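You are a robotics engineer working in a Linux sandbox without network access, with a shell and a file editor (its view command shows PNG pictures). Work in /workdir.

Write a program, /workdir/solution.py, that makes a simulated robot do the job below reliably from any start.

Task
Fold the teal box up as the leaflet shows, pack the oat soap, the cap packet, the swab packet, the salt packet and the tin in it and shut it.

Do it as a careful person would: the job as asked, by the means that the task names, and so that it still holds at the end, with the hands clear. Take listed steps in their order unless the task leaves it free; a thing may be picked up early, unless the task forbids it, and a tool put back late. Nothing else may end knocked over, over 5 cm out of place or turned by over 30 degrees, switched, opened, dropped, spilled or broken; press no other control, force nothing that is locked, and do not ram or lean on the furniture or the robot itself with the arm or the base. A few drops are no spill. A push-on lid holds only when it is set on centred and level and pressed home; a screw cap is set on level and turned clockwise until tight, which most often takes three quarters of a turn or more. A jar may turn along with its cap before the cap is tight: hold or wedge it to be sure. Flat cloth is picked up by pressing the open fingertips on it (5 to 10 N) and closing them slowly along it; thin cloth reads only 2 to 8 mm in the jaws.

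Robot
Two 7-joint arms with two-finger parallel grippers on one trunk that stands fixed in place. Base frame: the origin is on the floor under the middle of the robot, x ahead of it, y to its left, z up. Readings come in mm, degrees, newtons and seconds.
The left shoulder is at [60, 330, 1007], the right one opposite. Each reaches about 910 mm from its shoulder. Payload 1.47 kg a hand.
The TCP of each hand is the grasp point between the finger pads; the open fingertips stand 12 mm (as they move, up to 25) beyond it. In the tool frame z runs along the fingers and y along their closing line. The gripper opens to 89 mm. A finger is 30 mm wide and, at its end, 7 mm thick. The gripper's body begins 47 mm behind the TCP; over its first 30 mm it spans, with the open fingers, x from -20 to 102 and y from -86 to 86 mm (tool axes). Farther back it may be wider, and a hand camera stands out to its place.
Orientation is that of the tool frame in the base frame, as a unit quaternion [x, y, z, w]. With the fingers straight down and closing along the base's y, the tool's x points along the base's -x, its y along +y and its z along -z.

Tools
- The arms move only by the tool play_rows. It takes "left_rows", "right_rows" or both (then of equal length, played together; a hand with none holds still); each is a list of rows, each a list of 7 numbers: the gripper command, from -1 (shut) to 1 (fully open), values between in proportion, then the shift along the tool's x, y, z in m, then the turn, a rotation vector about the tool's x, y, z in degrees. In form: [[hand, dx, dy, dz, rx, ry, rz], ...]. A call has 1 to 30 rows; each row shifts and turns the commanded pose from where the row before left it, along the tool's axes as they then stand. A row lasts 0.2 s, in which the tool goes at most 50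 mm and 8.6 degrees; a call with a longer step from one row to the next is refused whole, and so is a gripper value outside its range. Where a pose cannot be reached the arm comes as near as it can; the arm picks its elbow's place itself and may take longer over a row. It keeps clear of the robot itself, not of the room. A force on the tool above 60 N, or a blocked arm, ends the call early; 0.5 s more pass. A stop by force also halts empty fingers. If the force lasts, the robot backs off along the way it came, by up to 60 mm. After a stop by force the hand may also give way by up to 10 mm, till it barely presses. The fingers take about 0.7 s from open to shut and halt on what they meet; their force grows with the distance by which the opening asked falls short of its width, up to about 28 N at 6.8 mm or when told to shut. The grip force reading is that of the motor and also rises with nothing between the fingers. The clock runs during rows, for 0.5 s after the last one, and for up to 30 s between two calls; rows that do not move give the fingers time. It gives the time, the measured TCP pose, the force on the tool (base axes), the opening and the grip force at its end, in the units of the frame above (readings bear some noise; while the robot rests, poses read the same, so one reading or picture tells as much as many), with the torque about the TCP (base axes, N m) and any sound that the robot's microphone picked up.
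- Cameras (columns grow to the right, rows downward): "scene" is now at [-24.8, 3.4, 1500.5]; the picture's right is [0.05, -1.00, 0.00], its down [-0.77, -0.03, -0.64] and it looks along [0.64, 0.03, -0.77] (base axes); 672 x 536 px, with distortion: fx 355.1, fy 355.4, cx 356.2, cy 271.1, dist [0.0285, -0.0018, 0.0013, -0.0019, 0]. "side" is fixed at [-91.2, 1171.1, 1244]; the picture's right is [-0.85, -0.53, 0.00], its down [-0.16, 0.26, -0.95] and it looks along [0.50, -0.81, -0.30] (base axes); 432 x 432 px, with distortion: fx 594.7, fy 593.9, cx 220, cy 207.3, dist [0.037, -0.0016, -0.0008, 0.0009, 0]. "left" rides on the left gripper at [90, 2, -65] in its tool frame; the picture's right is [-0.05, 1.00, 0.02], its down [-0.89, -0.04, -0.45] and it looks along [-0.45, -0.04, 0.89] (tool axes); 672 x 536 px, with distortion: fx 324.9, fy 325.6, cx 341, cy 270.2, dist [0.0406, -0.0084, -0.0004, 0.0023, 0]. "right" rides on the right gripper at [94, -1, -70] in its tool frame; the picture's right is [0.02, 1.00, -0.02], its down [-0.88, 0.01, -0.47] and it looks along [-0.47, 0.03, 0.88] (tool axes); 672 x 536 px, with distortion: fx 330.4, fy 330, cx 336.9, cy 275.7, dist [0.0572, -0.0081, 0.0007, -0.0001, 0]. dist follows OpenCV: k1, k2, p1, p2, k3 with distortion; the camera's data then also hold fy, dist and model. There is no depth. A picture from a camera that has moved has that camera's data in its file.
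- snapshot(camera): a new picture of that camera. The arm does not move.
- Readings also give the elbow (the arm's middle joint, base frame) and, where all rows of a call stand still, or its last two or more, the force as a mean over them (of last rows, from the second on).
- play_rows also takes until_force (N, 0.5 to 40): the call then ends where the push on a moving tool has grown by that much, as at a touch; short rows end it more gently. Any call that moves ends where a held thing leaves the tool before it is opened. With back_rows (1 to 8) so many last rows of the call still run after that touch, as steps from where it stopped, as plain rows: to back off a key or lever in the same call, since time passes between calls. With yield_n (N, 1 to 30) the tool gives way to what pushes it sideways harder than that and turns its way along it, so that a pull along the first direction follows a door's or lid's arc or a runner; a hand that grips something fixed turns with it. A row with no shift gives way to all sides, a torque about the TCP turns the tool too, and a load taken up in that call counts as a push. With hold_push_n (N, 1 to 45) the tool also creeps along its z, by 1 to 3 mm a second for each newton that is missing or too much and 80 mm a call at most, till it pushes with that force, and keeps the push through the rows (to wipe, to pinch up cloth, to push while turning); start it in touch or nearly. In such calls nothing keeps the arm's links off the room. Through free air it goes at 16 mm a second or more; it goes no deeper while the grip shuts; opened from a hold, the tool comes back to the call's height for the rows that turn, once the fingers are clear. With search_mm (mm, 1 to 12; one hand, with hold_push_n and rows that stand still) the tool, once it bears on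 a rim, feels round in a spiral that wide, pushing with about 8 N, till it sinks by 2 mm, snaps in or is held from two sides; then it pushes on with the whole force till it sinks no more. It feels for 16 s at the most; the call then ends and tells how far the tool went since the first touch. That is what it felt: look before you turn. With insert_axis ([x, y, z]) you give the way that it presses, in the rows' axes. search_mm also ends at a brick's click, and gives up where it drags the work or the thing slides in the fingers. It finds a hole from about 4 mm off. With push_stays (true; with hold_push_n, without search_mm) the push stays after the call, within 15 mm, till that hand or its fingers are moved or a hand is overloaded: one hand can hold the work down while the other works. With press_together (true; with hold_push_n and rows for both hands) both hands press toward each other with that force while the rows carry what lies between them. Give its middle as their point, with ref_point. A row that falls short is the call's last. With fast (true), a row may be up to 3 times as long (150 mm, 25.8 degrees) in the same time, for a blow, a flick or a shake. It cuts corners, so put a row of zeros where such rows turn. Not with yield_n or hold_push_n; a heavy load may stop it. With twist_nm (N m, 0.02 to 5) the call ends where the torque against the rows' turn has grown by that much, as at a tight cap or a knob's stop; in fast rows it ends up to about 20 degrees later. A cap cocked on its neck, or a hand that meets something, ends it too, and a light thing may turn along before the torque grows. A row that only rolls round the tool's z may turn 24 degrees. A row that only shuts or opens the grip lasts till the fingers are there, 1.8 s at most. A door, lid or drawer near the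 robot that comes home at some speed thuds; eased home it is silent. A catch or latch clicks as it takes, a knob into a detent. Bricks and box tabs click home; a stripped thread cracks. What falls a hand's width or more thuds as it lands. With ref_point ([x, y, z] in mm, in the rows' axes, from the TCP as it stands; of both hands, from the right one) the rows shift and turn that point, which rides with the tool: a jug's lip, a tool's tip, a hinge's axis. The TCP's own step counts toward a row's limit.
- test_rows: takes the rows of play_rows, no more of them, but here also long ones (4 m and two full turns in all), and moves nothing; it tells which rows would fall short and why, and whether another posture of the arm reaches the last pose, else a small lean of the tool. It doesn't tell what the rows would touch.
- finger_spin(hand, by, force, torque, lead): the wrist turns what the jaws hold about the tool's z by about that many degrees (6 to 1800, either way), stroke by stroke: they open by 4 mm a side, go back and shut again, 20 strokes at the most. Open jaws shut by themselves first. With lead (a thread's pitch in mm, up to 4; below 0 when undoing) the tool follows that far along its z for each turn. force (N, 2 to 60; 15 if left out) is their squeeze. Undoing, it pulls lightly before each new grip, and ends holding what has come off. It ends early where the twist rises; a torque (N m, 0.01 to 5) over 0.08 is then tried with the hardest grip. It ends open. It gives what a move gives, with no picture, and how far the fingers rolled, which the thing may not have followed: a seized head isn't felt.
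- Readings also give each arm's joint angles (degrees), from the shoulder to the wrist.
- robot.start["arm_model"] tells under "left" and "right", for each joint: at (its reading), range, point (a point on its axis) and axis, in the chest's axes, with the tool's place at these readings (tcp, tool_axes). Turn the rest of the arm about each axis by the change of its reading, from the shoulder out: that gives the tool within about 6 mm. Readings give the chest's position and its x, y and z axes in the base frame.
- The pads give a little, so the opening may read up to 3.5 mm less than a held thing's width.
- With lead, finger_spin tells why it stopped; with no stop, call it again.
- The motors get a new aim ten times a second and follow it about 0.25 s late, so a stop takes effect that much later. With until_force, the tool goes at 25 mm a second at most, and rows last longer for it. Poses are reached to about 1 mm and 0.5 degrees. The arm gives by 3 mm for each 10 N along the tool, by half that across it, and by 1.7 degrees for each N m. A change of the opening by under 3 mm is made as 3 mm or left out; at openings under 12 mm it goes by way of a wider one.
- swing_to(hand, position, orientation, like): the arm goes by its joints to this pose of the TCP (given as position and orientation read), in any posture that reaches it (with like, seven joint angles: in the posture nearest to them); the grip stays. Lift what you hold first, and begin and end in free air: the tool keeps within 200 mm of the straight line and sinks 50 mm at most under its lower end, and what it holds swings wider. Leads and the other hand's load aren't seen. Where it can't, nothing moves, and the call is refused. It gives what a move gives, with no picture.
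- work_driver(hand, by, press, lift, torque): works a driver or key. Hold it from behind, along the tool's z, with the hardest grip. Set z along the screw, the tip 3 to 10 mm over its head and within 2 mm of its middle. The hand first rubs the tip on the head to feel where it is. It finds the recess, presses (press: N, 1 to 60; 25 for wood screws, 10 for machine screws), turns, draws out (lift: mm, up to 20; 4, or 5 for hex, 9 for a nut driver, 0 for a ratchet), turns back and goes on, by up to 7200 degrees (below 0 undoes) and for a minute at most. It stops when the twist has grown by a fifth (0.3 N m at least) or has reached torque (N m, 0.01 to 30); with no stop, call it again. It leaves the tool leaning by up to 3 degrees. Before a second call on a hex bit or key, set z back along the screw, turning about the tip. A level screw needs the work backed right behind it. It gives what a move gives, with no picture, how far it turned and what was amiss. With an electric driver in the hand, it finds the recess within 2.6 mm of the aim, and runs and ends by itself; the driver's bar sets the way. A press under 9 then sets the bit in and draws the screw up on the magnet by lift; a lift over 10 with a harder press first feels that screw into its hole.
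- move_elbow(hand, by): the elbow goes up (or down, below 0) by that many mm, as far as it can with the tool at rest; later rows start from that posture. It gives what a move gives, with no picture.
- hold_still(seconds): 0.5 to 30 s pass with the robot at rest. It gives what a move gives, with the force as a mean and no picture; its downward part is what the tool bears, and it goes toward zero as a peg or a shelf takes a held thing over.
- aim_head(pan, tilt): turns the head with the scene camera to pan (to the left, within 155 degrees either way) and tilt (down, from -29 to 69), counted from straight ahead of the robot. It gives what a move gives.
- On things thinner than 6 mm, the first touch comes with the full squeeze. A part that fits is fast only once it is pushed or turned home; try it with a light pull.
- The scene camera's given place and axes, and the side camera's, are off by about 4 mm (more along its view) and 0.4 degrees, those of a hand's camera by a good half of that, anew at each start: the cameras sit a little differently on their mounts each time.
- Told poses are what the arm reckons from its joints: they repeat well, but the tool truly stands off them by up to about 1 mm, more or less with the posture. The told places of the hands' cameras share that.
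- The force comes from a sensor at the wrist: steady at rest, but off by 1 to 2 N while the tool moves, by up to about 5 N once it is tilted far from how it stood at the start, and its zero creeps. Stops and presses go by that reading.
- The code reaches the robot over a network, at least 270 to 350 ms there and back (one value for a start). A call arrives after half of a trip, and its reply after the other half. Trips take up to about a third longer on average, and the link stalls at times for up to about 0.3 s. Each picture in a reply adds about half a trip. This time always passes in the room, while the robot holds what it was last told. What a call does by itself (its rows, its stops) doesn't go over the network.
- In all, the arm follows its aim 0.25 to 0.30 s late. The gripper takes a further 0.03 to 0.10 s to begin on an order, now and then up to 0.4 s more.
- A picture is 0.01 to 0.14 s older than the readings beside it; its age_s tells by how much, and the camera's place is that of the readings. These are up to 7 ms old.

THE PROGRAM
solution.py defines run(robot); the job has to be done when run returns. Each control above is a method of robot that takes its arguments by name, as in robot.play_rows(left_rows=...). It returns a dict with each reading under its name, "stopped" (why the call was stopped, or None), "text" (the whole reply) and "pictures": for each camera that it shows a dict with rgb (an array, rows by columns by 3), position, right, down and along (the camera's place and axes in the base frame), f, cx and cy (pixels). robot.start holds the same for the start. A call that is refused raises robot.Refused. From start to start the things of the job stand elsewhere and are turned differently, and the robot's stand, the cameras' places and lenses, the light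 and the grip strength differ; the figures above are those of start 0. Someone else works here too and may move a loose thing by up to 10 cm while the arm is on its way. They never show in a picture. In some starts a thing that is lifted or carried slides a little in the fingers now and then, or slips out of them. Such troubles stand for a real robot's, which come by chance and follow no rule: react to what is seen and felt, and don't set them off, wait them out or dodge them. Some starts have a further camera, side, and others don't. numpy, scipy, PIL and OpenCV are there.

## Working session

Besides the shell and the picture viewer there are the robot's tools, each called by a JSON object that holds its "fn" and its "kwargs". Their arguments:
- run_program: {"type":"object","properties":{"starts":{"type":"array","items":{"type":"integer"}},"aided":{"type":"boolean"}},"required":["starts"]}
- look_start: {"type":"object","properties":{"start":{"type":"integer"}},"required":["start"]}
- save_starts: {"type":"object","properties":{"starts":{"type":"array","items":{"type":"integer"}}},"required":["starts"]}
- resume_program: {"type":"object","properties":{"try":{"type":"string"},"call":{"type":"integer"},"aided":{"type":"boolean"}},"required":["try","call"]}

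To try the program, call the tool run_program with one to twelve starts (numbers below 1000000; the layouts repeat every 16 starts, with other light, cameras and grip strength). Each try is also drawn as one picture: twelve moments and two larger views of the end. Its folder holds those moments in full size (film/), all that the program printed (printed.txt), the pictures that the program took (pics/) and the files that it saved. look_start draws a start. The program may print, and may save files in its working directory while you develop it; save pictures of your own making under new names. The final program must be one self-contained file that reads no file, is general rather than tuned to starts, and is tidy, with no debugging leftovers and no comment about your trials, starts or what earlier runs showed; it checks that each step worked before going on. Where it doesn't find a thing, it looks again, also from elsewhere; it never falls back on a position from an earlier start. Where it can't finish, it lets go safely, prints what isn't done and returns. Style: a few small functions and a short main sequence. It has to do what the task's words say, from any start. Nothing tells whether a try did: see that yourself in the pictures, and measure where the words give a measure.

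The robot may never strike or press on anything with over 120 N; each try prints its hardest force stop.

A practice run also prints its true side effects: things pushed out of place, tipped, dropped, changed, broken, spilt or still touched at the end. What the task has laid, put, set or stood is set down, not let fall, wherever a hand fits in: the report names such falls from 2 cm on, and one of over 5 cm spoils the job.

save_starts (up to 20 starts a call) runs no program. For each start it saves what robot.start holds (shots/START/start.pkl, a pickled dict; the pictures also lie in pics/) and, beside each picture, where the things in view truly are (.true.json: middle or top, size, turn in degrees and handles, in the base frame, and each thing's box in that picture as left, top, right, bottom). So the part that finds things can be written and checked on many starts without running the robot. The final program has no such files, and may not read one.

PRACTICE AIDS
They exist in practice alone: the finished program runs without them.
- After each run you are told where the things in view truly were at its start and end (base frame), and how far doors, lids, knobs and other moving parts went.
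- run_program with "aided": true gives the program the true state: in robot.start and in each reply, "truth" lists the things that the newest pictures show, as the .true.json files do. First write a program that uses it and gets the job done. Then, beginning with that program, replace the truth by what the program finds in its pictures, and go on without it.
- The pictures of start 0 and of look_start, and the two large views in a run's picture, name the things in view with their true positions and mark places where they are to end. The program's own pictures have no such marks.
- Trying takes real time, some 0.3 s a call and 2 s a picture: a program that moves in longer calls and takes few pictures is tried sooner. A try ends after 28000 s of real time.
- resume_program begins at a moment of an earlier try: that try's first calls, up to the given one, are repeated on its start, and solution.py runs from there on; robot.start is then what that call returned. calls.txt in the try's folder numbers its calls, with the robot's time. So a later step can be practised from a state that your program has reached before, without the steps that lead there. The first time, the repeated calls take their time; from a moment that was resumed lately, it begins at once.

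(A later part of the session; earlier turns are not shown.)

```bash
cd /workdir && cat src/6_pack.py src/7_main.py
```

```text
# ---------------------------------------------------------------- picking and placing

Site = namedtuple('Site', 'table sides leaflet station places')
Grasp = namedtuple('Grasp', 'cost pose width awry room')

# Where each thing goes in the box: x, y, and whether the jaws take it by its ends.
SLOTS = {'cap packet': (-35, 50, False), 'tin': (36, 50, False), 'swab packet': (0, -28, False),
         'oat soap': (-46, -26, True), 'salt packet': (45, -26, True)}


@cache
def hand_shape(gap):
    """Points on the edges of the hand and its camera, in the tool frame."""
    finger, knuckle = gap / 2, 52 + .38 * gap
    flank = vec((15, finger + 7, 24), (15, finger + 12, 14), (15, finger + 15, -28), (15, knuckle, -36),
                (22, knuckle, -65), (45, 40, -85), (40, 40, -260))
    flank = np.vstack([flank, flank[::-1] * (-1, 1, 1)])
    camera = vec((30, 23, -60), (110, 23, -58), (121, 23, -80), (40, 23, -110))
    return rim([shape * (1, side, 1) for shape in (flank, camera) for side in (1, -1)], 8)[0]


def search_table(box):
    """Rough places of all the things, from the head's camera."""
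    box.rig.withdraw()
    scene, (table, (right, left), leaflet, *_) = box.rig.look('scene'), box.site
    hidden = scene.cover([leaflet.world(LEAFLET), leaflet.world(LEAFLET * (1.25, 1, 0))])
    return find_things(scene, table.grid(np.arange(6, 600, 3), np.arange(right + 20, left - 20, 3)), hidden)


def look_down_at(rig, place):
    """The arm on that side, and its camera's view of the place from above."""
    arm, other = rig.arms[::1 if place[1] > 0 else -1]
    other.park()
    offset = (place - arm.shoulder)[:2]
    heading = bearing(offset) + arm.side * np.interp(np.linalg.norm(offset), (350, 550), (80, 0))
    arm.settle(Pose(place + 400 * UP, tool(heading, LENS_TILT, heading + 180), LENS))
    arm.follow(arm.moved(gap=89))
    return arm, rig.look(arm.name)


def likely_places(box, name):
    yield box.site.places[name]
    yield search_table(box)[name]
    yield box.frame.origin
    yield from box.site.table.grid((110, 270), np.arange(-500, 501, 200)).reshape(-1, 3)


def find_thing(box, name):
    """The arm that is over the thing, the thing and its neighbours."""
    for place in likely_places(box, name):
        for _ in range(2):
            arm, view = look_down_at(box.rig, place)
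            thing = spot_thing(view, name, place, 170)
            if thing.score < .58:
                break
            if np.linalg.norm(thing.frame.origin - place) < 50:
                others = [spot_thing(view, other, at, 80) for other, at in box.site.places.items()
                          if other != name and np.linalg.norm(at - place) < 200]
                apart = [np.linalg.norm(other.frame.origin - thing.frame.origin) > 25 for other in others]
                if any(other.score > thing.score for other, far in zip(others, apart) if not far):
                    break
                box.site.places[name] = thing.frame.origin
                return arm, thing, [other for other, far in zip(others, apart) if far and other.score > .4]
            place = thing.frame.origin
    raise Trouble(f'the {name} is nowhere to be seen')


def obstacles(box, others):
    leaflet = box.site.leaflet
    faces = [leaflet.world(LEAFLET * (1, share, 1)) for share in np.linspace(.04, 1, 13)]
    faces += [leaflet.world([(0, y, 0), (154, y, 261), (193, y, 0)]) for y in (-170, 170)]
    faces += [other.frame.world(footprint(other) + z * UP) for other in others for z in (8, 19)]
    walls = rim(box_faces(box.angles), 5)[0]
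    return np.vstack([rim(faces, 5)[0], box.frame.world(walls[walls[:, 2] > 5])])


def choose_grasp(arm, thing, around):
    """The best grasp: upright, wide open and as the slot asks, if room and reach allow."""
    styles = [(pitch, 22, 0, 4) for pitch in range(-35, 31, 5)] + [(0, 13, aside, 10) for aside in (-8, 0, 8)]
    grasps, around = [], KDTree(around)
    for quarter, (pitch, play, aside, height) in product(range(0, 360, 15 if thing.name == 'tin' else 90), styles):
        ends = quarter % 180 == 90 and thing.length > thing.width
        width, heading = thing.length if ends else thing.width, thing.frame.yaw + quarter
        pose = Pose(thing.frame.origin + (height + (6, 15) @ abs(ray(pitch))) * UP, tool(heading, pitch, heading),
                    vec(aside, 0, finger_length(width) - 6), min(width + play, 89))
        tcp = pose.point - pose.turn.apply(pose.at)
        if arm.stretch(tcp, pose.turn) > 633 or not arm.can_turn_to(pose):
            continue
        swept = np.vstack([hand_shape(pose.gap) - rise * UP for rise in range(0, 280, 40)]
                          + [hand_shape(width - 8), hand_shape(width - 26)])    # no wall may come between the jaws
        room = min(30, around.query(tcp + pose.turn.apply(swept), distance_upper_bound=30)[0].min())
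        awry = abs(pitch) + 20 * (ends != SLOTS[thing.name][2])
        cost = (awry + height + abs(aside) + np.interp(room, (0, 5, 15, 30), (250, 60, 2, 0)) + 6 * max(0, width - 72)
                + (pose.turn * arm.turn.inv()).magnitude() / 3.5)
        grasps.append(Grasp(cost, pose, width, awry, room))
    if not grasps:
        raise Trouble(f'the {thing.name} is out of reach')
    return min(grasps, key=lambda grasp: grasp.cost)


def pick_up(arm, thing, pose, width):
    shaft = -pose.turn.apply(UP)
    arm.follow(*[pose._replace(point=pose.point + shaft * rise / shaft[2], pace=FAST) for rise in (280, 150, 60)])
    again = spot_thing(arm.rig.look(arm.name), thing.name, thing.frame.origin, 70)
    if again.score < .3 or np.linalg.norm(again.frame.origin - thing.frame.origin) > 18:
        raise Trouble(f'the {thing.name} has moved')
    arm.feel_to(pose)
    for gap in np.arange(width - 4, width - 15, -3.5):
        arm.follow(arm.moved(gap=gap), dwell=.8)
        if abs(arm.read('finger_gap') - width) < 10 and arm.read('finger_gap') > gap + 1.5:
            return
    raise Trouble(f'the jaws missed the {thing.name}')


def raised(route, around):
    """A route's poses, raised in a single arch over whatever is in the way of the hand and its load."""
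    load = Frame(TIP).grid(range(-40, 41, 10), (-25, 0, 25)).reshape(-1, 3)
    shape, plan = np.vstack([hand_shape(route[0][2]), load]), KDTree(around[:, :2])
    lifts = []
    for tcp, turn, _ in route:
        points = tcp + turn.apply(shape)
        pairs = KDTree(points[:, :2]).sparse_distance_matrix(plan, 14, output_type='ndarray')
        lifts.append(np.max(around[pairs['j'], 2] - points[pairs['i'], 2] + 16, initial=0))
    lifts = maximum_filter1d(lifts, 3)
    lifts = np.minimum(np.maximum.accumulate(lifts), np.maximum.accumulate(lifts[::-1])[::-1])
    return [Pose(tcp + lift * UP, turn, 0 * UP, gap, 30) for (tcp, turn, gap), lift in zip(route, lifts)]


def carry(box, arm, goal, around):
    """Take what the hand holds over a pose by the lowest way: straight, or along a lane beside the box."""
    arm.follow(arm.moved((THING_HEIGHT + 11) * UP))
    (_, start, level), (_, end, _) = box.frame.local(vec(arm.where(goal.at), goal.point))
    goal = goal._replace(point=vec(*goal.point[:2], arm.where(goal.at)[2]), gap=arm.gap, pace=20)
    turns = arm.turn, goal.turn, box.pose(UP, tool(-90)).turn
    lanes = [[goal._replace(point=box.frame.world((x, y, level)), turn=turn) for y, turn in zip((start, end), pair)]
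             for x in (90, 145, 175) for pair in product(turns, turns)]
    ways = [raised(arm.route([arm.moved(), *lane, goal]), around)
            for lane in ([], *lanes) if all(map(arm.can_turn_to, lane))]
    arm.follow(*min(ways, key=lambda way: sum(pose.point[2] - arm.tcp[2] + 10 for pose in way)))


def set_down(arm, grasp):
    """Lower what the hand still holds until it stands, let go of it and rise."""
    if arm.read('finger_gap') > arm.gap + 1:
        arm.follow(arm.moved((grasp.point[2] - 6 - arm.where(grasp.at)[2]) * UP), until_force=3)
    arm.follow(arm.moved(gap=min(89, arm.read('finger_gap') + 9)), dwell=.8)
    arm.follow(arm.moved(60 * UP))
    arm.rise(CLEAR_HEIGHT)


def outside(frame, points, x, ys):
    """How far points lie outside the strip up to x and between the ys of a frame."""
    local = frame.local(points)
    return np.hypot(np.maximum(abs(local[..., 0]) - x, 0), local[..., 1] - np.clip(local[..., 1], *ys))


def leeway(box, points):
    """How far points are from the work on the blank, on its way to the station and there."""
    station = box.site.station
    swept = [outside(frame, points, 150, (-215, 370)) for frame in between(box.frame, station)]
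    return np.min([outside(box.frame, points, 180, (-40, 70)), *swept, outside(station, points, 180, (-250, 400))], 0)


def spare_spot(box, arm, name):
    table, (right, left), *_, places = box.site
    spots = table.grid(np.arange(70, 260, 10), np.arange(right + 70, left - 70, 10)).reshape(-1, 3)
    reach = np.linalg.norm((spots - arm.shoulder)[:, :2], axis=1)
    apart = np.min([np.linalg.norm(spots - at, axis=1) for other, at in places.items() if other != name], 0)
    free = (leeway(box, spots) > 70) & (300 < reach) & (reach < 690)
    costs = np.linalg.norm(spots - places[name], axis=1) + 10 * np.maximum(0, 130 - apart) + 1e4 * ~free
    return spots[np.argmin(costs)]


def free_slot(box, thing):
    """The place and heading nearest to a thing's slot at which it fits in, along with the fingers."""
    *slot, ends = SLOTS[thing.name]
    grid = Frame(0 * UP).grid(np.arange(-120, 120), np.arange(-120, 120))
    taken = 10. * (abs(grid).max(2) > 78)
    for other in box.packed.values():
        taken += outside(other.frame, grid, other.length / 2, (-other.width / 2, other.width / 2)) == 0
    held, free = (thing.length, thing.width) if ends else (thing.width, thing.length)
    size, detour = (int(held) + 33, int(free) + 8), np.linalg.norm(grid[..., :2] - slot, axis=2)
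    turned, *spot = best([25 * ends - detour - 3000 * cv2.blur(taken, size),
                          25 * (not ends) - detour - 3000 * cv2.blur(taken, size[::-1])])
    return grid[tuple(spot)], -90 * turned


def move_thing(box, arm, thing, around, grasp, slot=None):
    """Take a thing to a slot or, if there is none or the grasp is not fit for it, to a spare spot."""
    pose = grasp.pose
    if slot and not grasp.awry:
        goal = box.pose(slot[0], tool(slot[1]), pose.at)
    else:
        goal = pose._replace(point=spare_spot(box, arm, thing.name))
    try:
        pick_up(arm, thing, pose, grasp.width)
        carry(box, arm, goal, around)
    finally:
        box.site.places[thing.name] = vec(*arm.where(pose.at)[:2], box.site.table.origin[2])
        set_down(arm, pose)


def clear_away(box, name):
    for _ in range(TRIES):
        arm, thing, others = find_thing(box, name)
        if leeway(box, thing.frame.origin) > 50:
            return
        around = obstacles(box, others)
        move_thing(box, arm, thing, around, choose_grasp(arm, thing, around))
    raise Trouble(f'the {name} is still in the way')


def nudge(box, seat):
    """Press on a thing that lies against a wall of the box, and slide it inward."""
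    arm, inward = box.rear, np.clip(-seat.origin / 2, -16, 16) * (1, 1, 0)
    box.stand_by(box.front)
    box.stand_by(arm)
    hold_ridge(box, 15)
    box.visit(arm, box.pose(np.clip(seat.origin, -62, 62) + 62 * UP, tool(0)))
    arm.follow(arm.moved(-55 * UP), until_force=2)
    arm.press(5)
    arm.follow(arm.moved(box.frame.axes @ inward, pace=3))
    box.rig.withdraw()


def pack(box, name, slack=9):
    """Move a thing until it is seen in the box, clear of where the lid's wings and flap come down."""
    box.packed.pop(name, None)
    for _ in range(TRIES):
        arm, thing, others = find_thing(box, name)
        if outside(box.frame, thing.frame.origin, 83, (-88, 86)) < 100:
            box.locate()
        around = obstacles(box, others)
        grasp, slot = choose_grasp(arm, thing, around), free_slot(box, thing)
        seat = Frame(box.frame.local(thing.frame.origin), box.frame.flip * (thing.frame.yaw - box.frame.yaw))
        astray = abs(vec(*seat.origin - slot[0], nearest(seat.yaw, 0, 90) * (name != 'tin'))).max()
        jutting = outside(box.frame, thing.frame.world(footprint(thing)), 76, (-77, 88)).max()
        cramped = grasp.room < 6 and abs(seat.origin).max() < 83
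        if not jutting and (astray < slack or cramped):
            box.packed[name] = thing._replace(frame=seat)
            return
        if cramped:
            nudge(box, seat)
        else:
            move_thing(box, arm, thing, around, grasp, slot)
    raise Trouble(f'the {name} is not in its place')


def check_on(box, name):
    pack(box, name, np.inf)


# ---------------------------------------------------------------- the job

def find_blank(view):
    origin, yaw, _ = find_box(view, Frame(DESK_HEIGHT * UP), {}, 180)
    rough = Frame(origin, nearest(yaw, 0, 180), 1 if -90 <= yaw < 90 else -1)
    return align([view], [tealness(view)], rough, box_faces({}), find_height=True)[0]


def feel_card(arm, view, blank):
    """The height of the card's middle, by a touch where nothing lies on it."""
    spots = blank.grid((0,), (0, 70, 140, 210))
    bare = spots[best(view.sample(cv2.blur(np.float32(tealness(view) > .5), (61, 61)), spots).round(1))]
    arm.follow(Pose(bare + 45 * UP, tool(90), pace=FAST))
    if not arm.follow(arm.moved(-80 * UP, pace=3), until_force=3):
        raise Trouble('the fingers did not reach the table')
    height = arm.where()[2] - CARD / 2
    arm.rise(CLEAR_HEIGHT)
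    return height


def work_place(table, flip):
    """Along the table's edge, between the arms, with the near panels overhanging."""
    start = table.moved((108, 0, 0))
    return start.moved((0, -120 * flip - start.origin[1], CARD / 2))._replace(flip=flip)


def survey(rig):
    """Find the blank, take the table's height by touch, and tune the cameras on the blank."""
    rig.withdraw()
    rig.reply = rig.robot.aim_head(pan=0, tilt=52)
    blank, views = find_blank(rig.look('scene')), []
    middle = np.minimum(blank.world((0, 75, 390)), (560, 1e4, 1e4))
    for arm in rig.arms:
        for heading in 90 * arm.side, -90 * arm.side:
            arm.follow(Pose(middle + (0, heading, 0), tool(heading), LENS, 89, FAST))
            views.append(rig.look(arm.name))
        if arm is rig.right:
            height = feel_card(arm, views[-1], blank)
        arm.park()
    scene = rig.look('scene')
    if np.linalg.norm(find_blank(scene).origin - blank.origin) > 12:
        raise Trouble('the blank has moved')
    blank.origin[2] = height
    every = [scene, *views]
    blank = align(every, [*map(tealness, every)], blank, box_faces({}), rig.camera_errors.values())[0]
    table, sides = find_table(scene, views, blank)
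    box = Box(rig, Site(table, sides, find_leaflet(scene, table), work_place(table, blank.flip), {}), blank)
    box.site.places.update(search_table(box))
    return box


def plan(box):
    """The steps of the job, in the leaflet's order."""
    # The table's edge would catch the fingers where the near side is flush with it.
    flush = abs(box.site.table.local(box.frame.world((-140, 50, 0)))[0]) < 14
    first, second = ('far side', 'near side') if flush else ('near side', 'far side')
    return [*[(clear_away, name) for name in KINDS], (look_over, 'box'),
            (fold_up, first), (draw_near, first), (fold_up, second),
            *[(fold_in, f'{side} {end} ear') for end in ('front', 'back') for side in ('near', 'far')],
            (square_up, 'far side'), (square_up, 'near side'),
            (wedge_up, 'inner wall'), (crease, 'wall top'), (roll_over, 'inner wall'),
            (fold_up, 'far wing'), (fold_up, 'near wing'), (fold_up, 'flap'),
            (touch_up, 'far wing'), (touch_up, 'near wing'), (swing_up, 'back wall'),
            *[(step, name) for step in (pack, check_on) for name in SLOTS], (look_over, 'box'), (shut, 'lid')]


def resume(box, name):
    box.search(name)
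    look_over(box, name)


def persist(robot, step, recover):
    """Take a step; where it goes wrong, recover and take it anew."""
    for failures in range(TRIES):
        try:
            if failures:
                recover()
            return step()
        except (Trouble, robot.Refused) as trouble:
            print(f'A step went wrong: {trouble}.')
    raise Trouble(f'{TRIES} tries failed')


def run(robot):
    rig, undone = Rig(robot), [(survey, 'table')]
    try:
        box = persist(robot, partial(survey, rig), rig.withdraw)
        undone = plan(box)
        while undone:
            step, name = undone[0]
            persist(robot, partial(step, box, name), partial(resume, box, name))
            undone.pop(0)
        print('The box is folded, packed and shut.')
    except Trouble:
        print('Not done:', ', '.join(f"{step.__name__.replace('_', ' ')} the {name}" for step, name in undone))
    with suppress(Trouble):
        persist(robot, rig.withdraw, rig.wait)
```

```bash
cd /workdir && cat src/5_fold.py
```

```text
# ---------------------------------------------------------------- folding

def slope(out, angle):
    """The direction of a panel that points `out` when flat, folded up by an angle."""
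    return vec(*ray(out) * ray(angle)[0], ray(angle)[1])


def between(start, goal):
    return [start._replace(origin=start.origin + f * (goal.origin - start.origin),
                           yaw=start.yaw + f * (goal.yaw - start.yaw)) for f in np.linspace(0, 1, 15)]


def draw_near(box, name, slack=7):
    """Drag the box to the station by a side that stands."""
    def grip(frame, gap=0):
        return frame.pose((84.5 * np.sign(PANELS[name].hinge[0]), 30, 30), tool(90), gap=gap)

    arm, station, ends = box.front, box.site.station, vec((0, -150, 0), (0, 310, 0))
    box.overlook()
    for _ in range(4):
        if np.all(abs(station.local(box.frame.world(ends)) - ends) < vec(1, 3, 1) * slack):
            return
        box.stand_by(box.rear)
        box.visit(arm, grip(box.frame, 36))
        arm.follow(grip(box.frame), dwell=1)
        arm.follow(*map(grip, between(box.frame, station)))
        arm.follow(grip(station, 36), dwell=.6)
        box.frame = station
        box.overlook()
    raise Trouble('the box does not follow the hand')


def look_over(box, _):
    """See that the box has not strayed from the station, if it has a side to be dragged by."""
    side = max(('far side', 'near side'), key=box.angles.get)
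    if box.angles[side] > 70 and box.angles['lid'] < 20:
        draw_near(box, side, 18)
    else:
        box.overlook()


def side_on(out, corner):
    """The turn that offers a panel the narrow side of the fingers above this corner."""
    return tool(out if corner is HEEL else out + 180, 3, out + 180)


def catch_edge(arm, outward):
    """Slide the fingers along the table until they push against the card's edge."""
    arm.follow(arm.moved(-5 * UP, pace=3))
    for _ in range(2):
        if arm.force()[2] < 2.5:
            arm.follow(arm.moved(-arm.give(4 * UP) - .5 * UP, pace=3))
    down = 4.5 if arm.force()[2] >= 2.5 else 0    # no table lies under an overhanging edge
    for _ in range(8):
        arm.bear(9.5 * outward + down * UP)
        if arm.force() @ outward - arm.force()[2] > 7.5 - down:
            return
    raise Trouble('the fingers did not catch the edge of the card')


def prise(box, arm, hinge, out, length, corner):
    """Rub a flat panel up by its edge: first a little, which gives a better hold, then far."""
    def rub(a):
        along, across = (box.frame.axes @ slope(out, a + quarter) for quarter in (0, 90))
        push = np.interp(a, (25, 66), (10, 7)) * along - across
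        return arm.moved(pivot + length * along - arm.give(push) - arm.tcp)

    def beside(a, clear=14):
        return box.pose(hinge + (length + clear) * slope(out, a), side_on(out, corner), corner)

    box.visit(arm, beside(3, 9))
    outward = box.frame.axes @ slope(out, 0)
    for angle in 17, 66:
        catch_edge(arm, outward)
        pivot = arm.tcp + arm.give(arm.force()) - length * outward
        hinge = hinge + ((arm.where(corner) - box.frame.world(hinge)) @ outward - length) * slope(out, 0)
        arm.follow(*map(rub, (0, 3, *steps(7, angle, 7))), dwell=.6)
        arm.follow(*map(beside, steps(angle, 8, 25)), beside(3, 5))


def push_over(box, arm, hinge, out, length, corner, angle, dwell):
    """Fold a half raised panel on from outside, far enough to make up for its springing back."""
    def pose(a, clear=0):
        reach = length * slope(out, a) - 14 * UP if a <= 90 else (length - 14) * slope(out, a) + 1.5 * UP
        return box.pose(hinge + reach + clear * slope(out, 0), side_on(out, corner), corner)

    arm.follow(pose(22, 16), *map(pose, steps(22, angle, 8)), dwell=dwell)
    arm.follow(*map(pose, steps(angle, .43 * angle, 12)))


# Where the card is pinned, where along the crease it is prised and pushed, how far, and where it is to rest.
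FOLDS = {
    'near side': ((52, 55), 50, -20, 158, 90),
    'far side': ((-52, 55), 50, -20, 158, 90),
    'far wing': ((-55, 236), 242, 279, 166, 97),
    'near wing': ((50, 236), 242, 279, 166, 97),
    'flap': ((0, 228), 0, 0, 94, 50),
}


def fold_up(box, name):
    part, ((across, pinned), prised, pushed, angle, rest) = PANELS[name], FOLDS[name]
    corner, dwell = (HEEL, 1) if name == 'flap' else (TOE, 4.5)
    end = -1 if 'side' in name else 1
    if end < 0 and (box.frame.axes @ part.hinge)[1] * box.rear.side > 35:    # it faces the rear arm
        end, pinned, prised, pushed = 1, -pinned, -prised, -pushed
    worker, helper = (box.rear, box.front)[::end]
    hinge = part.hinge + (0, pushed, 0)
    box.stand_by(worker, {0: -125 * end, 90: 90, 180: 0}[part.out])
    box.pin(helper, across, pinned)
    if box.angles[name] < 22:
        prise(box, worker, part.hinge + (0, prised, 0), part.out, part.length, corner)
        box.angles[name] = 32
        box.locate(15, np.inf)
    else:
        box.visit(worker, box.pose(hinge + 68 * slope(part.out, 0) + 8 * UP, side_on(part.out, corner), corner))
    push_over(box, worker, hinge, part.out, part.length, corner, angle + box.overfold[name], dwell)
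    box.angles.update({ear: -20 for ear in PANELS if PANELS[ear].parent == name})    # the floor bends them back
    box.check(worker, name, rest)


def touch_up(box, name):
    if box.measure(name, box.overlook()) < FOLDS[name][-1] - 9:
        fold_up(box, name)


def fold_in(box, name):
    """Sweep an ear inward, low and near its tip so that its side wall stays up."""
    def pose(a, clear=0):
        along, inward = ray(a)
        reach = (side * (.6 - 43 * inward + 8 * np.clip(4 * along, -1, 1) + clear), end * (43 * along + 15), 9)
        return box.pose(part.hinge + reach, tool(part.out))

    if box.angles[name] > 80:    # a second look has found it in
        return
    part = PANELS[name]
    side, end = np.sign(part.hinge[:2])
    worker, helper = (box.rear, box.front)[::int(end)]
    if helper.force()[2] < 15:
        box.stand_by(worker)
        box.pin(helper, 0, -45 * end, 22)
    angle = 155 + 3 * end + box.overfold[name]
    box.visit(worker, pose(0, 52))
    worker.follow(*map(pose, steps(0, angle, 12)), dwell=2.4)
    worker.follow(*map(pose, steps(angle, 55, 15)), box.pose((0, 155 * end, 60), tool(part.out), pace=25))
    box.check(worker, name, 87, 12)


def square_up(box, name):
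    """Stand a side upright again after its ears have pulled it outward."""
    side = np.sign(PANELS[name].hinge[0])
    away, upright, clear = (box.pose((x * side, 40, 30), tool(90, 15, 90)) for x in (135, 92, 101))
    if box.front.force()[2] < 15:
        box.pin(box.front, 0, -45, 22)
    box.visit(box.rear, away)
    box.rear.follow(upright, dwell=.4)
    box.rear.follow(clear)
    box.check(box.rear, name, 90, 7)


def over_front(box, way):
    """Poses over the front panels, from (y, z, lean) of the fingers' leading edge."""
    return [box.pose((0, y, z), tool(-90, lean, -90), HEEL, pace=7) for y, z, lean in way]


def pin_for_front(box):
    if box.rear.force()[2] < 15:
        box.stand_by(box.front)
        box.pin(box.rear, 0, 55, 25)


def wedge_up(box, name):
    """Prise the inner wall up, then get under it and drive the front wall up with it."""
    wedge = (-210, 13, 24), (-172, 13, 24), (-161, 34, 28), (-138, 60, 28), (-108, 73, 28), (-81, 74, 25), (-66, 71, 15)
    pin_for_front(box)
    if sum(map(box.angles.get, creases(name))) < 20:
        prise(box, box.front, vec(0, -146, 0), -90, 51.5, HEEL)
    else:
        box.visit(box.front, *over_front(box, wedge[:1]))
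    box.front.follow(*over_front(box, wedge), dwell=1)
    box.front.follow(*over_front(box, [(-90, 85, 20), (-160, 80, 20)]))
    box.angles.update({'wall top': 0, name: 29})
    box.check(box.front, 'front wall', 44, 15)


def crease(box, name):
    """Press on the ridge, and towards the ears, until the narrow top of the double wall lies over."""
    way = (-145, 56, 20), (-128, 57, 20), (-103, 67, 20), (-80, 67, 15), (-76, 60.5, 2)
    arm = box.front
    pin_for_front(box)
    box.visit(arm, *over_front(box, [(-160, 60, 20)]))
    arm.follow(*over_front(box, way))
    for newtons in 9, 12, 22, 28:
        arm.bear(newtons * box.frame.axes @ (0, -.42, 1), dwell=.4)
    for _ in range(8):
        ridge = arm.where()[2]
        arm.bear(36 * box.frame.axes @ (0, -.3, 1), dwell=4)
        if arm.where()[2] > ridge - .25:
            break
    if not 51 < box.frame.local(arm.where())[2] < 56.5:
        raise Trouble(f'the {name} did not give way')
    box.angles.update({name: 52, 'inner wall': 25})
    box.check(arm, 'front wall', 50, 15)


def roll_over(box, name):
    """Close the open jaws over the double wall, which rolls the inner wall down, and press its tabs home."""
    def pose(wall, depth, lean, gap):
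        point = PANELS['front wall'].hinge + (54 - depth) * slope(-90, wall) + slope(-90, wall - 90)
        return box.pose(point, tool(0, lean, -90), vec(0, max(gap, 6) / 2, finger_length(gap)), gap)

    def press_home(*forces):
        for newtons in forces:
            if not box.rig.clicks:
                arm.bear(newtons * UP, dwell=2)

    way = (30, 0, 40, 80), (55, 12, 45, 80), (88, 12, 45, 80), (89, 14, 45, 55), (90, 34, 45, 52), \
        (90, 38, 35, 40), (90, 38, 17, 28), (90, 42, 6, 16), (90, 44, 0, 16)
    arm = box.front
    pin_for_front(box)
    box.visit(arm, pose(*way[0]), 130)
    arm.follow(*[pose(*row) for row in blend(way, 5)])
    for _ in range(8):
        if arm.read('finger_gap') > 7:    # the tabs scrape over the floor
            arm.follow(pose(90, 44, 0, 0), dwell=2.4)
    press_home(20, 30, 36, 40)
    arm.follow(arm.eased()._replace(pace=4))
    arm.follow(arm.moved(gap=24), dwell=.6)
    box.angles.update({'wall top': 90, name: 90})
    box.check(arm, 'front wall', 90)
    box.visit(arm, box.pose((0, -86, 60), tool(-90)))
    press_home(15, 25, 35, 40, 40, 40)
    if not box.rig.clicks:
        raise Trouble('the tabs did not click home')


def hold_ridge(box, newtons):
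    box.visit(box.front, box.pose((0, -135, 72), tool(-90, 30, -90)))
    box.front.feel_to(box.pose((0, -91, 60), tool(-90, 30, -90)))
    box.front.press(newtons)
    box.locate(8)


def behind_lid(box, way):
    """Poses behind the lid, from (angle, distance, lean) about the back wall's crease."""
    return [box.pose(PANELS['back wall'].hinge + distance * slope(90, angle), tool(90, lean, 90), HEEL, pace=14)
            for angle, distance, lean in way]


UNDER_LID = (32, 300, 28), (8, 270, 28), (7, 205, 28), (25, 185, 40), (50, 170, 50), (75, 160, 40)


def swing_up(box, name):
    """Crease the back wall by swinging the lid on its near wing, then push it upright."""
    def grip(angle, gap=0, up=0):
        swing = spin((1, 0, 0), angle)
        return box.pose(PANELS['back wall'].hinge + swing.apply((-78.5, 129, 18 + up)),
                        swing * spin((0, 1, 0), 6) * tool(90, 24, 90), gap=gap)

    arm, start = box.rear, max(box.angles[name], 0)
    box.stand_by(arm)
    hold_ridge(box, 15)
    box.visit(arm, grip(start, 36), 110 + 3 * start)
    arm.follow(grip(start), dwell=1)
    arm.follow(*map(grip, steps(start, 70, 4)), dwell=2)
    arm.follow(*map(grip, steps(70, 27, 4)))
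    arm.follow(grip(27, 36), dwell=1)
    arm.follow(grip(27, 36, 50), *behind_lid(box, [(50, 270, 10), *UNDER_LID, (97, 160, 20)]), dwell=3)
    arm.follow(*behind_lid(box, [(70, 170, 40), (45, 190, 45), (22, 215, 35), (22, 290, 30)]))
    box.angles[name] = 32
    if box.measure(name, box.overlook(np.inf)) < 20:
        raise Trouble(f'the {name} sprang back too far')


def on_lid(angle, along, inside=-1):
    """A point by the lid, which has swung by an angle from lying flat, on the upright back wall."""
    return PANELS['back wall'].hinge + 54 * UP + along * slope(90, angle) + inside * slope(90, angle + 90)


def over_lid(box, angles, along, leans):
    return [box.pose(on_lid(angle, along), tool(90, np.interp(angle, angles, leans), 90), HEEL, pace=8)
            for angle in steps(*angles, 3)]


def tuck_flap(box):
    """The rear fingers' end lies flat on the lid's root, which holds the box and sets the lid's angle.

    The front fingers push the flap's tip past the front wall, and it slides in along them.
    """
    def rock(start, end):
        rear.follow(*[Pose(rear.tcp + rear.turn.apply(TIP), box.pose(UP, tool(90, 180 - angle, 90)).turn)
                      for angle in steps(start, end, 1)], dwell=1)

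    def steer(flap, clear=0):
        tip = on_lid(158, *((166.7, 0) + 46.2 * ray(flap)))
        return box.pose(tip - (0, clear, 13), tool(-90, np.interp(flap, (70, 100), (-8, 2)), -90), HEEL)

    rear, front = box.rear, box.front
    front.follow(front.eased(1.3), box.pose((0, -170, 75), tool(-90, 30, -90)))
    rock(153, 158)
    rear.press(20)
    front.feel_to(steer(45, 30), *map(steer, steps(45, 100, 5)))
    rock(158, 172)
    front.follow(steer(100, 70))
    rock(172, 179)
    rear.follow(rear.eased(1.2), rear.moved(40 * UP))


def shut(box, name):
    """Push the lid over, tuck its flap in, and press it down."""
    arm = box.rear
    box.stand_by(arm)
    hold_ridge(box, 10)
    arm.follow(*behind_lid(box, [*UNDER_LID, (88, 160, 25), (86, 73, 27)]), *over_lid(box, (90, 153), 17, (27, 27)))
    box.angles = ajar = {**box.angles, 'back wall': 85, name: 55}
    tuck_flap(box)
    arm.follow(*over_lid(box, (160, 181.5), 102, (10, 0)), dwell=3)
    arm.follow(arm.moved(30 * UP, pace=4))
    box.lift(arm, 200)
    box.angles = dict.fromkeys(PANELS, 90)
    views = box.overlook(np.inf)
    if overflow(views, box.frame, box_faces(box.angles)) > .1 or box.measure(name, views) < 84:
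        box.angles = ajar
        raise Trouble(f'the {name} sprang open again')
```

```bash
cd /workdir && cat src/4_table.py src/3_box.py; cat dev/shim.py; cat build.sh
```

```text
# ---------------------------------------------------------------- the table and the things

LEAFLET = vec((0, 214, 0), (0, -214, 0), (154, -214, 261), (154, 214, 261))
THING_HEIGHT = 19

# A thing's usual size, its tint and how far the light may shift that.
Kind = namedtuple('Kind', 'length width tint spread')
KINDS = {
    'cap packet': Kind(50, 50, (.105, -.12), .11),
    'tin': Kind(45, 45, (.39, -.05), .175),
    'swab packet': Kind(76, 34, (.02, .01), .11),
    'oat soap': Kind(63, 43, (.235, .12), .14),
    'salt packet': Kind(56, 40, (-.045, -.165), .115),
}


def find_table(scene, close_views, blank):
    """A frame on the table's near edge, and how far the table goes to either side."""
    lines = [view.lines() * (cv2.dilate(tealness(view), np.ones((7, 7))) < .5)[..., None]
             for view in (scene, *close_views)]
    finds = []
    for yaw in np.arange(-16, 16, .25):
        frame = Frame((blank.origin[2] - CARD / 2) * UP, yaw)
        depths = np.arange(210, frame.local(blank.world((0, 75, 0)))[0] - 20)
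        grid = frame.grid(depths, np.arange(-560, 560, 10))
        seen = [view.along(image, grid, frame.axes[:, 1]).mean(1) for view, image in zip((scene, *close_views), lines)]
        scores = seen[0] * (np.mean(seen[1:], 0).clip(0) + .03)
        finds.append((scores.max(), frame.moved((depths[scores.argmax()], 0, 0))))
    table, edges = max(finds, key=lambda find: find[0])[1], np.linalg.norm(lines[0], axis=2)
    sides = []
    for across in np.arange(-400, -860, -2), np.arange(400, 860, 2):
        lines = np.percentile(scene.sample(edges, table.grid(np.arange(20, 500, 10), across)), 25, 0)
        sides.append(across[np.argmax(lines > .3 * lines.max() + .7 * np.median(lines[:50]))])
    return table, sides


def find_leaflet(view, table):
    edges, points = cv2.GaussianBlur(view.edges(), (0, 0), 1), rim([LEAFLET], 25)[0]
    places = table.grid(np.arange(260, 520, 5), np.arange(-400, 400, 5)).reshape(-1, 1, 3)
    yaws = np.arange(-30, 31, 1.5)
    turn, place = best([view.sample(edges, places + spin(UP, yaw).apply(points)).mean(1) for yaw in yaws])
    return Frame(places[place, 0], yaws[turn])


Thing = namedtuple('Thing', 'score name frame length width')


def footprint(thing):
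    if thing.name == 'tin':
        return vec(*[(*ray(angle), 0) for angle in range(0, 360, 45)]) * thing.width / 2
    return vec((1, 1, 0), (-1, 1, 0), (-1, -1, 0), (1, -1, 0)) * (thing.length / 2, thing.width / 2, 0)


def spot_thing(view, name, centre, radius):
    """Where four edges of the thing's size close round its colour, near a point of the table."""
    kind, span, finds = KINDS[name], np.arange(-radius, radius), []
    light, straight = np.log(view.rgb + 20), .4 if name == 'tin' else .85
    tinted = np.max([weight * np.exp(-(np.linalg.norm(view.tint - full * vec(*kind.tint), axis=2) / kind.spread) ** 4)
                     for full, weight in ((1.1, 1), (.85, 1), (.55, .6))], 0)    # glare pales it
    tinted = np.float32(tinted * np.interp(view.rgb.max(2), (50, 110), (0, 1)))

    def mean(image, length, width):
        return cv2.blur(image, (int(width) | 1, int(length) | 1))

    for yaw in range(-90, 90, 3):
        grid = Frame(centre, yaw).grid(span, span)
        pixels = view.project(grid + THING_HEIGHT * UP)
        slopes = [np.linalg.norm(slope, axis=2) for slope in np.gradient(pick(light, pixels), axis=(0, 1))]
        ends = mean(np.tanh(15 * slopes[0]), 0, straight * kind.width)
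        sides = mean(np.tanh(15 * slopes[1]), straight * kind.length, 0)
        colour = mean(pick(tinted, pixels), *vec(*kind[:2]) * max(straight, .7))
        for scale in np.arange(.9, 1.11, .034):
            long, wide = (round(scale * size / 2) for size in kind[:2])
            scores = colour * (np.roll(ends, long, 0) * np.roll(ends, -long, 0)
                               * np.roll(sides, wide, 1) * np.roll(sides, -wide, 1)) ** .25
            spot = best(scores)
            finds.append(Thing(scores[spot], name, Frame(grid[spot], yaw), scale * kind.length, scale * kind.width))
    return max(finds, key=lambda thing: thing.score)


def find_things(view, grid, hidden):
    """Rough places of the things: printed blobs on a 3 mm grid over the table, told apart by tint."""
    pixels = view.project(grid + THING_HEIGHT / 2 * UP)
    free = pick(cv2.dilate(np.maximum(hidden, tealness(view) > .5), np.ones((3, 3))), pixels) < .1
    plan = pick(view.rgb, pixels)
    tints = cv2.GaussianBlur(pick(view.tint, pixels), (0, 0), 2)
    plan[~free] = np.median(plan[free], 0)
    change = np.log((plan + 20) / (cv2.medianBlur(np.uint8(plan), 51) + 20.))
    odd = np.tanh(9 * np.linalg.norm(change - .8 * change.mean(2, keepdims=True), axis=2)) * free
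    printed = cv2.GaussianBlur(pick(view.edges(), pixels) * free, (0, 0), 5)
    places, costs = [], []
    for _ in range(10):
        blobs = cv2.GaussianBlur(odd, (0, 0), 5, borderType=cv2.BORDER_CONSTANT) * printed ** .7
        spot = best(blobs)
        places.append(grid[spot])
        costs.append([np.linalg.norm(tints[spot] - kind.tint) / kind.spread - 2 * np.log(blobs[spot] + .01)
                      for kind in KINDS.values()])
        odd[np.linalg.norm(grid - grid[spot], axis=2) < 42] = 0
    return dict(zip(KINDS, vec(*places)[linear_sum_assignment(np.transpose(costs))[1]]))


# ---------------------------------------------------------------- the box

CARD = 1.6
DESK_HEIGHT = 750           # only where the search begins
Panel = namedtuple('Panel', 'parent hinge out length corners')


def panel(parent, hinge, out, *profile):
    """A panel of the flat blank; its profile is (depth, from, to) from the hinge outward."""
    frame = Frame(vec(*hinge, 0), out)
    corners = [(depth, start, 0) for depth, start, _ in profile] + [(depth, end, 0) for depth, _, end in profile[::-1]]
    return Panel(parent, frame.origin, out, profile[-1][0], frame.world(corners))


def mirrored(right, parent):
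    return Panel(parent, right.hinge * (-1, 1, 1), 180 - right.out, right.length, right.corners * (-1, 1, 1))


PANELS = {
    'floor': panel(None, (0, -88.3), 90, (0, -83.4, 83.4), (174.3, -83.4, 83.4)),
    'far side': panel('floor', (83.4, 0), 0, (0, -85.8, 83.6), (53.1, -85.8, 83.6)),
    'far front ear': panel('far side', (83.4, -85.8), -90, (0, 1, 52.4), (38, 1, 52.4), (58.5, 1, 42)),
    'far back ear': panel('far side', (83.4, 83.6), 90, (0, -52.4, -1), (38, -52.4, -1), (58.5, -42, -1)),
    'front wall': panel('floor', (0, -88.3), -90, (0, -83.4, 83.4), (54, -83.4, 83.4)),
    'wall top': panel('front wall', (0, -142.3), -90, (0, -80.3, 80.3), (4.9, -80.3, 80.3)),
    'inner wall': panel('wall top', (0, -147.2), -90, (0, -80.3, 80.3), (51.5, -78, 78)),
    'back wall': panel('floor', (0, 86), 90, (0, -83.4, 83.4), (54.1, -83.4, 83.4)),
    'lid': panel('back wall', (0, 140.1), 90, (0, -80.3, 80.3), (166.7, -80.3, 80.3)),
    'far wing': panel('lid', (80.3, 0), 0, (0, 146, 301.5), (10, 148, 298), (19, 153, 295), (30, 167, 291),
                      (46.2, 197, 285.5)),
    'flap': panel('lid', (0, 306.8), 90, (0, -75, 75), (46.2, -64, 64)),
}
PANELS.update({name.replace('far', 'near'): mirrored(far, far.parent.replace('far', 'near'))
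               for name, far in PANELS.items() if 'far' in name})


def creases(name):
    """The panels whose creases lie between a panel and the floor."""
    return [] if name == 'floor' else [name, *creases(PANELS[name].parent)]


def box_faces(angles, names=PANELS):
    """The corners of the panels, with the creases at these angles."""
    faces = []
    for name in names:
        face = PANELS[name].corners
        for hinged in creases(name):
            part = PANELS[hinged]
            face = part.hinge + spin(vec(*ray(part.out - 90), 0), angles.get(hinged, 0)).apply(face - part.hinge)
        faces.append(face)
    return faces


def tealness(view):
    teal = view.rgb @ np.float32((-1, .6, .4))
    return np.clip(teal + 15, 0, None) / (np.percentile(teal, 99) + 16)


def find_box(view, frame, angles, turn):
    """The rough place of the box, anywhere on the table, from a single view."""
    grid = Frame(frame.origin * UP).grid(np.arange(100, 1100, 6), np.arange(-700, 700, 6))
    for _ in range(2):    # what stands up looks different once the box has moved
        lens = view.picture['position'] - frame.origin
        faces = [frame.world(face) - frame.origin for face in box_faces(angles)]
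        shadows = [lens + (face - lens) * lens[2] / (lens[2] - face[:, 2:]) for face in faces]
        scores, turns = match(view.sample(tealness(view), grid), 6, shadows, range(-turn, turn, 3), 25)
        spot = best(scores)
        frame = Frame(grid[spot], nearest(frame.yaw + turns[spot], 0), frame.flip)
    if scores[spot] < .35:
        raise Trouble('the box is not in view')
    return frame


def likeness(view, shapes):
    """For each list of faces: how well the view shows their edges, with teal inside."""
    lines, scores = cv2.GaussianBlur(view.lines(), (0, 0), 1.2), []
    for faces in shapes:
        inside = view.sample(view.rgb, rim([.85 * face + .15 * face.mean(0) for face in faces], 5)[:1])
        scores.append(view.along(lines, *rim(faces, 3)[:, None]).mean() - np.mean(inside @ (1, -.7, 0) > 15))
    return vec(*scores)


def overflow(views, frame, faces):
    """The teal just outside the faces' silhouette, as a share of that just inside."""
    outer = inner = 1
    for view in views:
        cover, teal = view.cover(map(frame.world, faces)), tealness(view) > .6
        beyond, within = (cv2.distanceTransform(np.uint8(cover == side), cv2.DIST_L2, 3)[teal] for side in (0, 1))
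        outer, inner = outer + np.sum((3 < beyond) & (beyond < 12)), inner + np.sum((0 < within) & (within < 9))
    return outer / inner


class Box:
    """The box on the table: its frame, the angles of its creases and the hands' roles."""

    def __init__(self, rig, site, frame):
        self.rig, self.site, self.frame = rig, site, frame
        self.rear, self.front = rig.arms[::frame.flip]
        self.angles, self.overfold = dict.fromkeys(PANELS, 0), dict.fromkeys(PANELS, 0)
        self.packed = {}    # the things in it, in its own frame
        self.misfit = .2    # how far the views may differ from this model

    def pose(self, *details, **more):
        return self.frame.pose(*details, **more)

    def locate(self, leeway=np.inf, slack=0):
        """Fit the frame to what the cameras show now."""
        cameras = [arm.name for arm in self.rig.arms if self.frame.local(arm.where(LENS))[2] > 75]
        views, faces = [*map(self.rig.look, ['scene', *cameras])], box_faces(self.angles)
        frame, agreeing = align(views, [*map(tealness, views)], self.frame, faces)
        if (overflow(views, frame, faces) > self.misfit + slack
                or agreeing < 120 or np.linalg.norm(frame.origin - self.frame.origin) > leeway):
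            raise Trouble('the box is not as expected')
        self.frame = frame
        return views

    def overlook(self, slack=0):
        """Locate the box with both hands looking in from above its ends."""
        for arm in self.front, self.rear:
            with suppress(self.rig.robot.Refused):
                self.stand_by(arm, 0, 215)
        return self.locate(slack=slack)

    def search(self, name):
        """After a mishap, find the box anew, and the angles of the panel that was in work."""
        self.rig.withdraw()
        self.misfit += .07
        self.frame = find_box(self.rig.look('scene'), self.frame, self.angles, 39)
        views = self.overlook(np.inf)
        for hinged in creases(name if name in PANELS else 'back wall')[::-1]:
            self.measure(hinged, views)
        self.locate(slack=.15)

    def measure(self, name, views):
        """The angle of a panel's crease that fits the views best."""
        moving = [other for other in PANELS if other == name or name in creases(other) and self.angles[other] > -10]
        angles = np.arange(-30, 109, 1.5)
        shapes = [[*map(self.frame.world, box_faces({**self.angles, name: angle}, moving))] for angle in angles]
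        self.angles[name] = angles[np.argmax(sum(likeness(view, shapes) for view in views))]
        return self.angles[name]

    def check(self, arm, name, wanted, slack=10):
        """Look at a fold from two heights; if it is short, the next try folds it further."""
        views = []
        for height in 110, 170:
            self.lift(arm, height)
            views.append(self.rig.look(arm.name))
        if 'side' in PANELS[name].parent:    # an ear pulls its side outward
            self.measure(PANELS[name].parent, views)
        lack = wanted - self.measure(name, views)
        if lack > slack:
            self.overfold[name] += 5 * (lack < 30)
            raise Trouble(f'the {name} sprang back too far')

    def lift(self, arm, height=110):
        arm.rise(self.frame.origin[2] + height)

    def stand_by(self, arm, heading=None, distance=330):
        """Take a hand back to its own end of the box."""
        end = 1 if arm is self.rear else -1
        rest = self.pose((0, 75 + distance * end, 240), tool(90 * end if heading is None else heading))
        if self.frame.local(arm.where())[2] < 200:
            self.lift(arm, 130)
            arm.follow(arm.moved(rest.point - arm.where(), pace=FAST))
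        arm.settle(rest)

    def visit(self, arm, pose, height=110):
        """Come down to a pose from above."""
        self.lift(arm, height)
        arm.follow(*[pose._replace(point=vec(*pose.point[:2], self.frame.origin[2] + level), pace=FAST)
                     for level in (height, height - 30)])
        arm.feel_to(pose)

    def pin(self, arm, x, y, lean=28):
        """Hold the card down with shut fingers, leaning away from the other hand."""
        away = 90 if arm is self.rear else -90
        self.visit(arm, self.pose((x, y, 8), tool(away, lean, away), TOE))
        arm.press(min(32, 28 / np.linalg.norm(arm.give(UP))))    # a stretched arm bears less
        self.locate(10)

# ===== dev shim
import pickle, traceback, sys, os
np.set_printoptions(suppress=True, precision=1, linewidth=250, legacy='1.25')
LOG = open('log.txt', 'w'); DET = open('detail.txt', 'w'); T = {}; REC = []; G = {}
def note(*a):
    for f in (LOG, DET): print(f"[{G['spy'].n} t{G['spy'].t:.0f}]", *a, file=f, flush=True)
def tname(name):
    far, near = ('right', 'left') if abs(T['teal box']['yaw']) < 90 else ('left', 'right')
    return 'teal box ' + name.replace('far', far).replace('near', near).replace('wing', 'lid wing').replace('flap', 'lid flap')
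def tangles(): return {n: T[tname(n)]['now'] for n in PANELS if T and tname(n) in T}
AB = {'far side': 'fS', 'near side': 'nS', 'far front ear': 'fFE', 'near front ear': 'nFE', 'far back ear': 'fBE', 'near back ear': 'nBE', 'front wall': 'FW', 'wall top': 'WT', 'inner wall': 'IW', 'back wall': 'BW', 'lid': 'LID', 'far wing': 'fW', 'near wing': 'nW', 'flap': 'FL'}
def tstr(fresh=False): return ' '.join(f"{AB[n]}={a:.0f}" + ('' if T[tname(n)]['n'] >= G['spy'].n - 3 else '?') for n, a in tangles().items() if abs(a) > 1.5 and T[tname(n)]['n'] >= G['spy'].n - 3 * (not fresh))
def terr(fr):
    if not T: return fr.origin, round(fr.yaw, 1)
    t = T['teal box']; return fr.local(vec(*t['centre']) + vec(*1.2 * ray(t['yaw'] + 90), 0)), round(nearest(t['yaw'] - fr.yaw, 0, 180), 1), t['tilt']
class Spy:
    def __init__(s, r): s.r, s.n, s.t, s.start, s.Refused = r, 0, 0, r.start, r.Refused; s.take(r.start)
    def take(s, rep):
        s.t = rep.get('t', s.t)
        for t in rep.get('truth', []): T[t['name']] = dict(t, n=s.n)
    def __getattr__(s, k):
        def call(**kw):
            rep = getattr(s.r, k)(**kw); s.n += 1; s.take(rep)
            who = [f.name for f in traceback.extract_stack()[:-1] if f.name not in ('follow', 'run', '<module>', 'call', '<listcomp>', '<lambda>', 'w', '_run_code', '_run_module_as_main')][-2:]
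            if k == 'snapshot':
                p = dict(rep['pictures'][kw['camera']]); p['rgb'] = cv2.imencode('.png', p['rgb'])[1]
                REC.append(dict(n=s.n, who=who, cam=kw['camera'], pic=p, truth=dict(T), box=G.get('box') and (tuple(G['box'].frame), dict(G['box'].angles)), site=G.get('box') and [dict(x) if isinstance(x, dict) else tuple(x) for x in G['box'].site], reply={a: b for a, b in G['rig'].reply.items() if a not in ('pictures', 'truth', 'text')}))
                return rep
            extra = [l for l in rep['text'].split('\n') if not l.startswith(('t:', 'left_', 'right_', 'chest', 'head pan')) and 'joints allow' not in l and 'changed by as much' not in l and 'stops so far' not in l]
            if extra and k == 'play_rows' and not ('until_force' in kw and rep['stopped']): note('  !!', who, ' '.join(extra)[:260])
            b = G.get('box'); o = ''
            for h in ('left', 'right'):
                if h + '_rows' in kw or kw.get('hand') == h:
                    p = rep[h + '_position'] + Rot.from_quat(rep[h + '_orientation']).apply(TIP); F = vec(*rep[h + '_force'])
                    if b: p, F = b.frame.local(p), F @ b.frame.axes
                    o += f" {h[0].upper()} {p} F{F} g{rep[h + '_finger_gap']:.0f} q{[round(q) for q in rep[h + '_joint angles']]}"
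            if o: print(s.n, f't{s.t:.0f}', '/'.join(who), ' '.join(o.split()), tstr(True), terr(b.frame) if b and T else '', file=DET, flush=True)
            return rep
        return call
def print(*a, **k):
    if 'file' in k: __import__('builtins').print(*a, **k)
    else: note('PRINT', *a, '|', tstr(), sys.exc_info()[2] and [f.name for f in traceback.extract_tb(sys.exc_info()[2]) if f.name != 'w'][1:] or ''); __import__('builtins').print(*a)
def after(owner, name, f):
    g = owner[name] if isinstance(owner, dict) else getattr(owner, name)
    def w(*a, **k):
        r = g(*a, **k); f(r, *a); return r
    w.__name__ = name
    owner.__setitem__(name, w) if isinstance(owner, dict) else setattr(owner, name, w)
GL = globals()
after(GL, 'align', lambda r, v, i, f, *a: G.update(al=(r[1], f.local(r[0].origin)[:2], round(r[0].yaw - f.yaw, 1), 'err', *terr(r[0]))))
after(GL, 'overflow', lambda r, *a: note('locate', round(r, 2), *G['al']))
after(Box, 'measure', lambda r, b, name, v: note('measure', name, r, '|', tstr()))
after(GL, 'find_thing', lambda r, b, name: note('found', name, round(r[1].score, 2), r[1].frame.origin - T[name]['centre'] if T else '', b.frame.local(r[1].frame.origin), round(r[1].frame.yaw - b.frame.yaw)))
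after(GL, 'choose_grasp', lambda r, *a: G.update(gr=r))
after(GL, 'free_slot', lambda r, *a: G.update(sl=r))
_mt = move_thing
def move_thing(b, arm, t, ar, g, slot=None):
    if g.awry or g.room < 12: note('grasp awry', round(g.width), g.awry, 'room', round(g.room, 1), g.pose.at, round(g.pose.gap))
    if slot: note('slot', *slot)
    _mt(b, arm, t, ar, g, slot)
after(GL, 'survey', lambda b, rig: (G.update(box=b), note('survey', b.frame, terr(b.frame), b.site.table)))
after(Rig, '__init__', lambda r, rig, robot: G.update(rig=rig))
_persist, _run = persist, run
def persist(robot, step, recover):
    if hasattr(step, 'func'): note('=====', step.func.__name__, *step.args[1:])
    return _persist(robot, step, recover)
def finish():
    G['rig'].look('scene'); note('END', tstr()); pickle.dump((REC, G['rig'].camera_errors), open('rec.pkl', 'wb'))
def run(robot):
    G['spy'] = robot = Spy(robot)
    try: _run(robot)
    except Exception: note(traceback.format_exc()[-700:], tstr())
    finish()
#!/bin/bash
# build.sh [dev]
cd /workdir; cat src/*.py ${1:+dev/shim.py} > solution.py; python3 -m py_compile solution.py && wc -l solution.py
```

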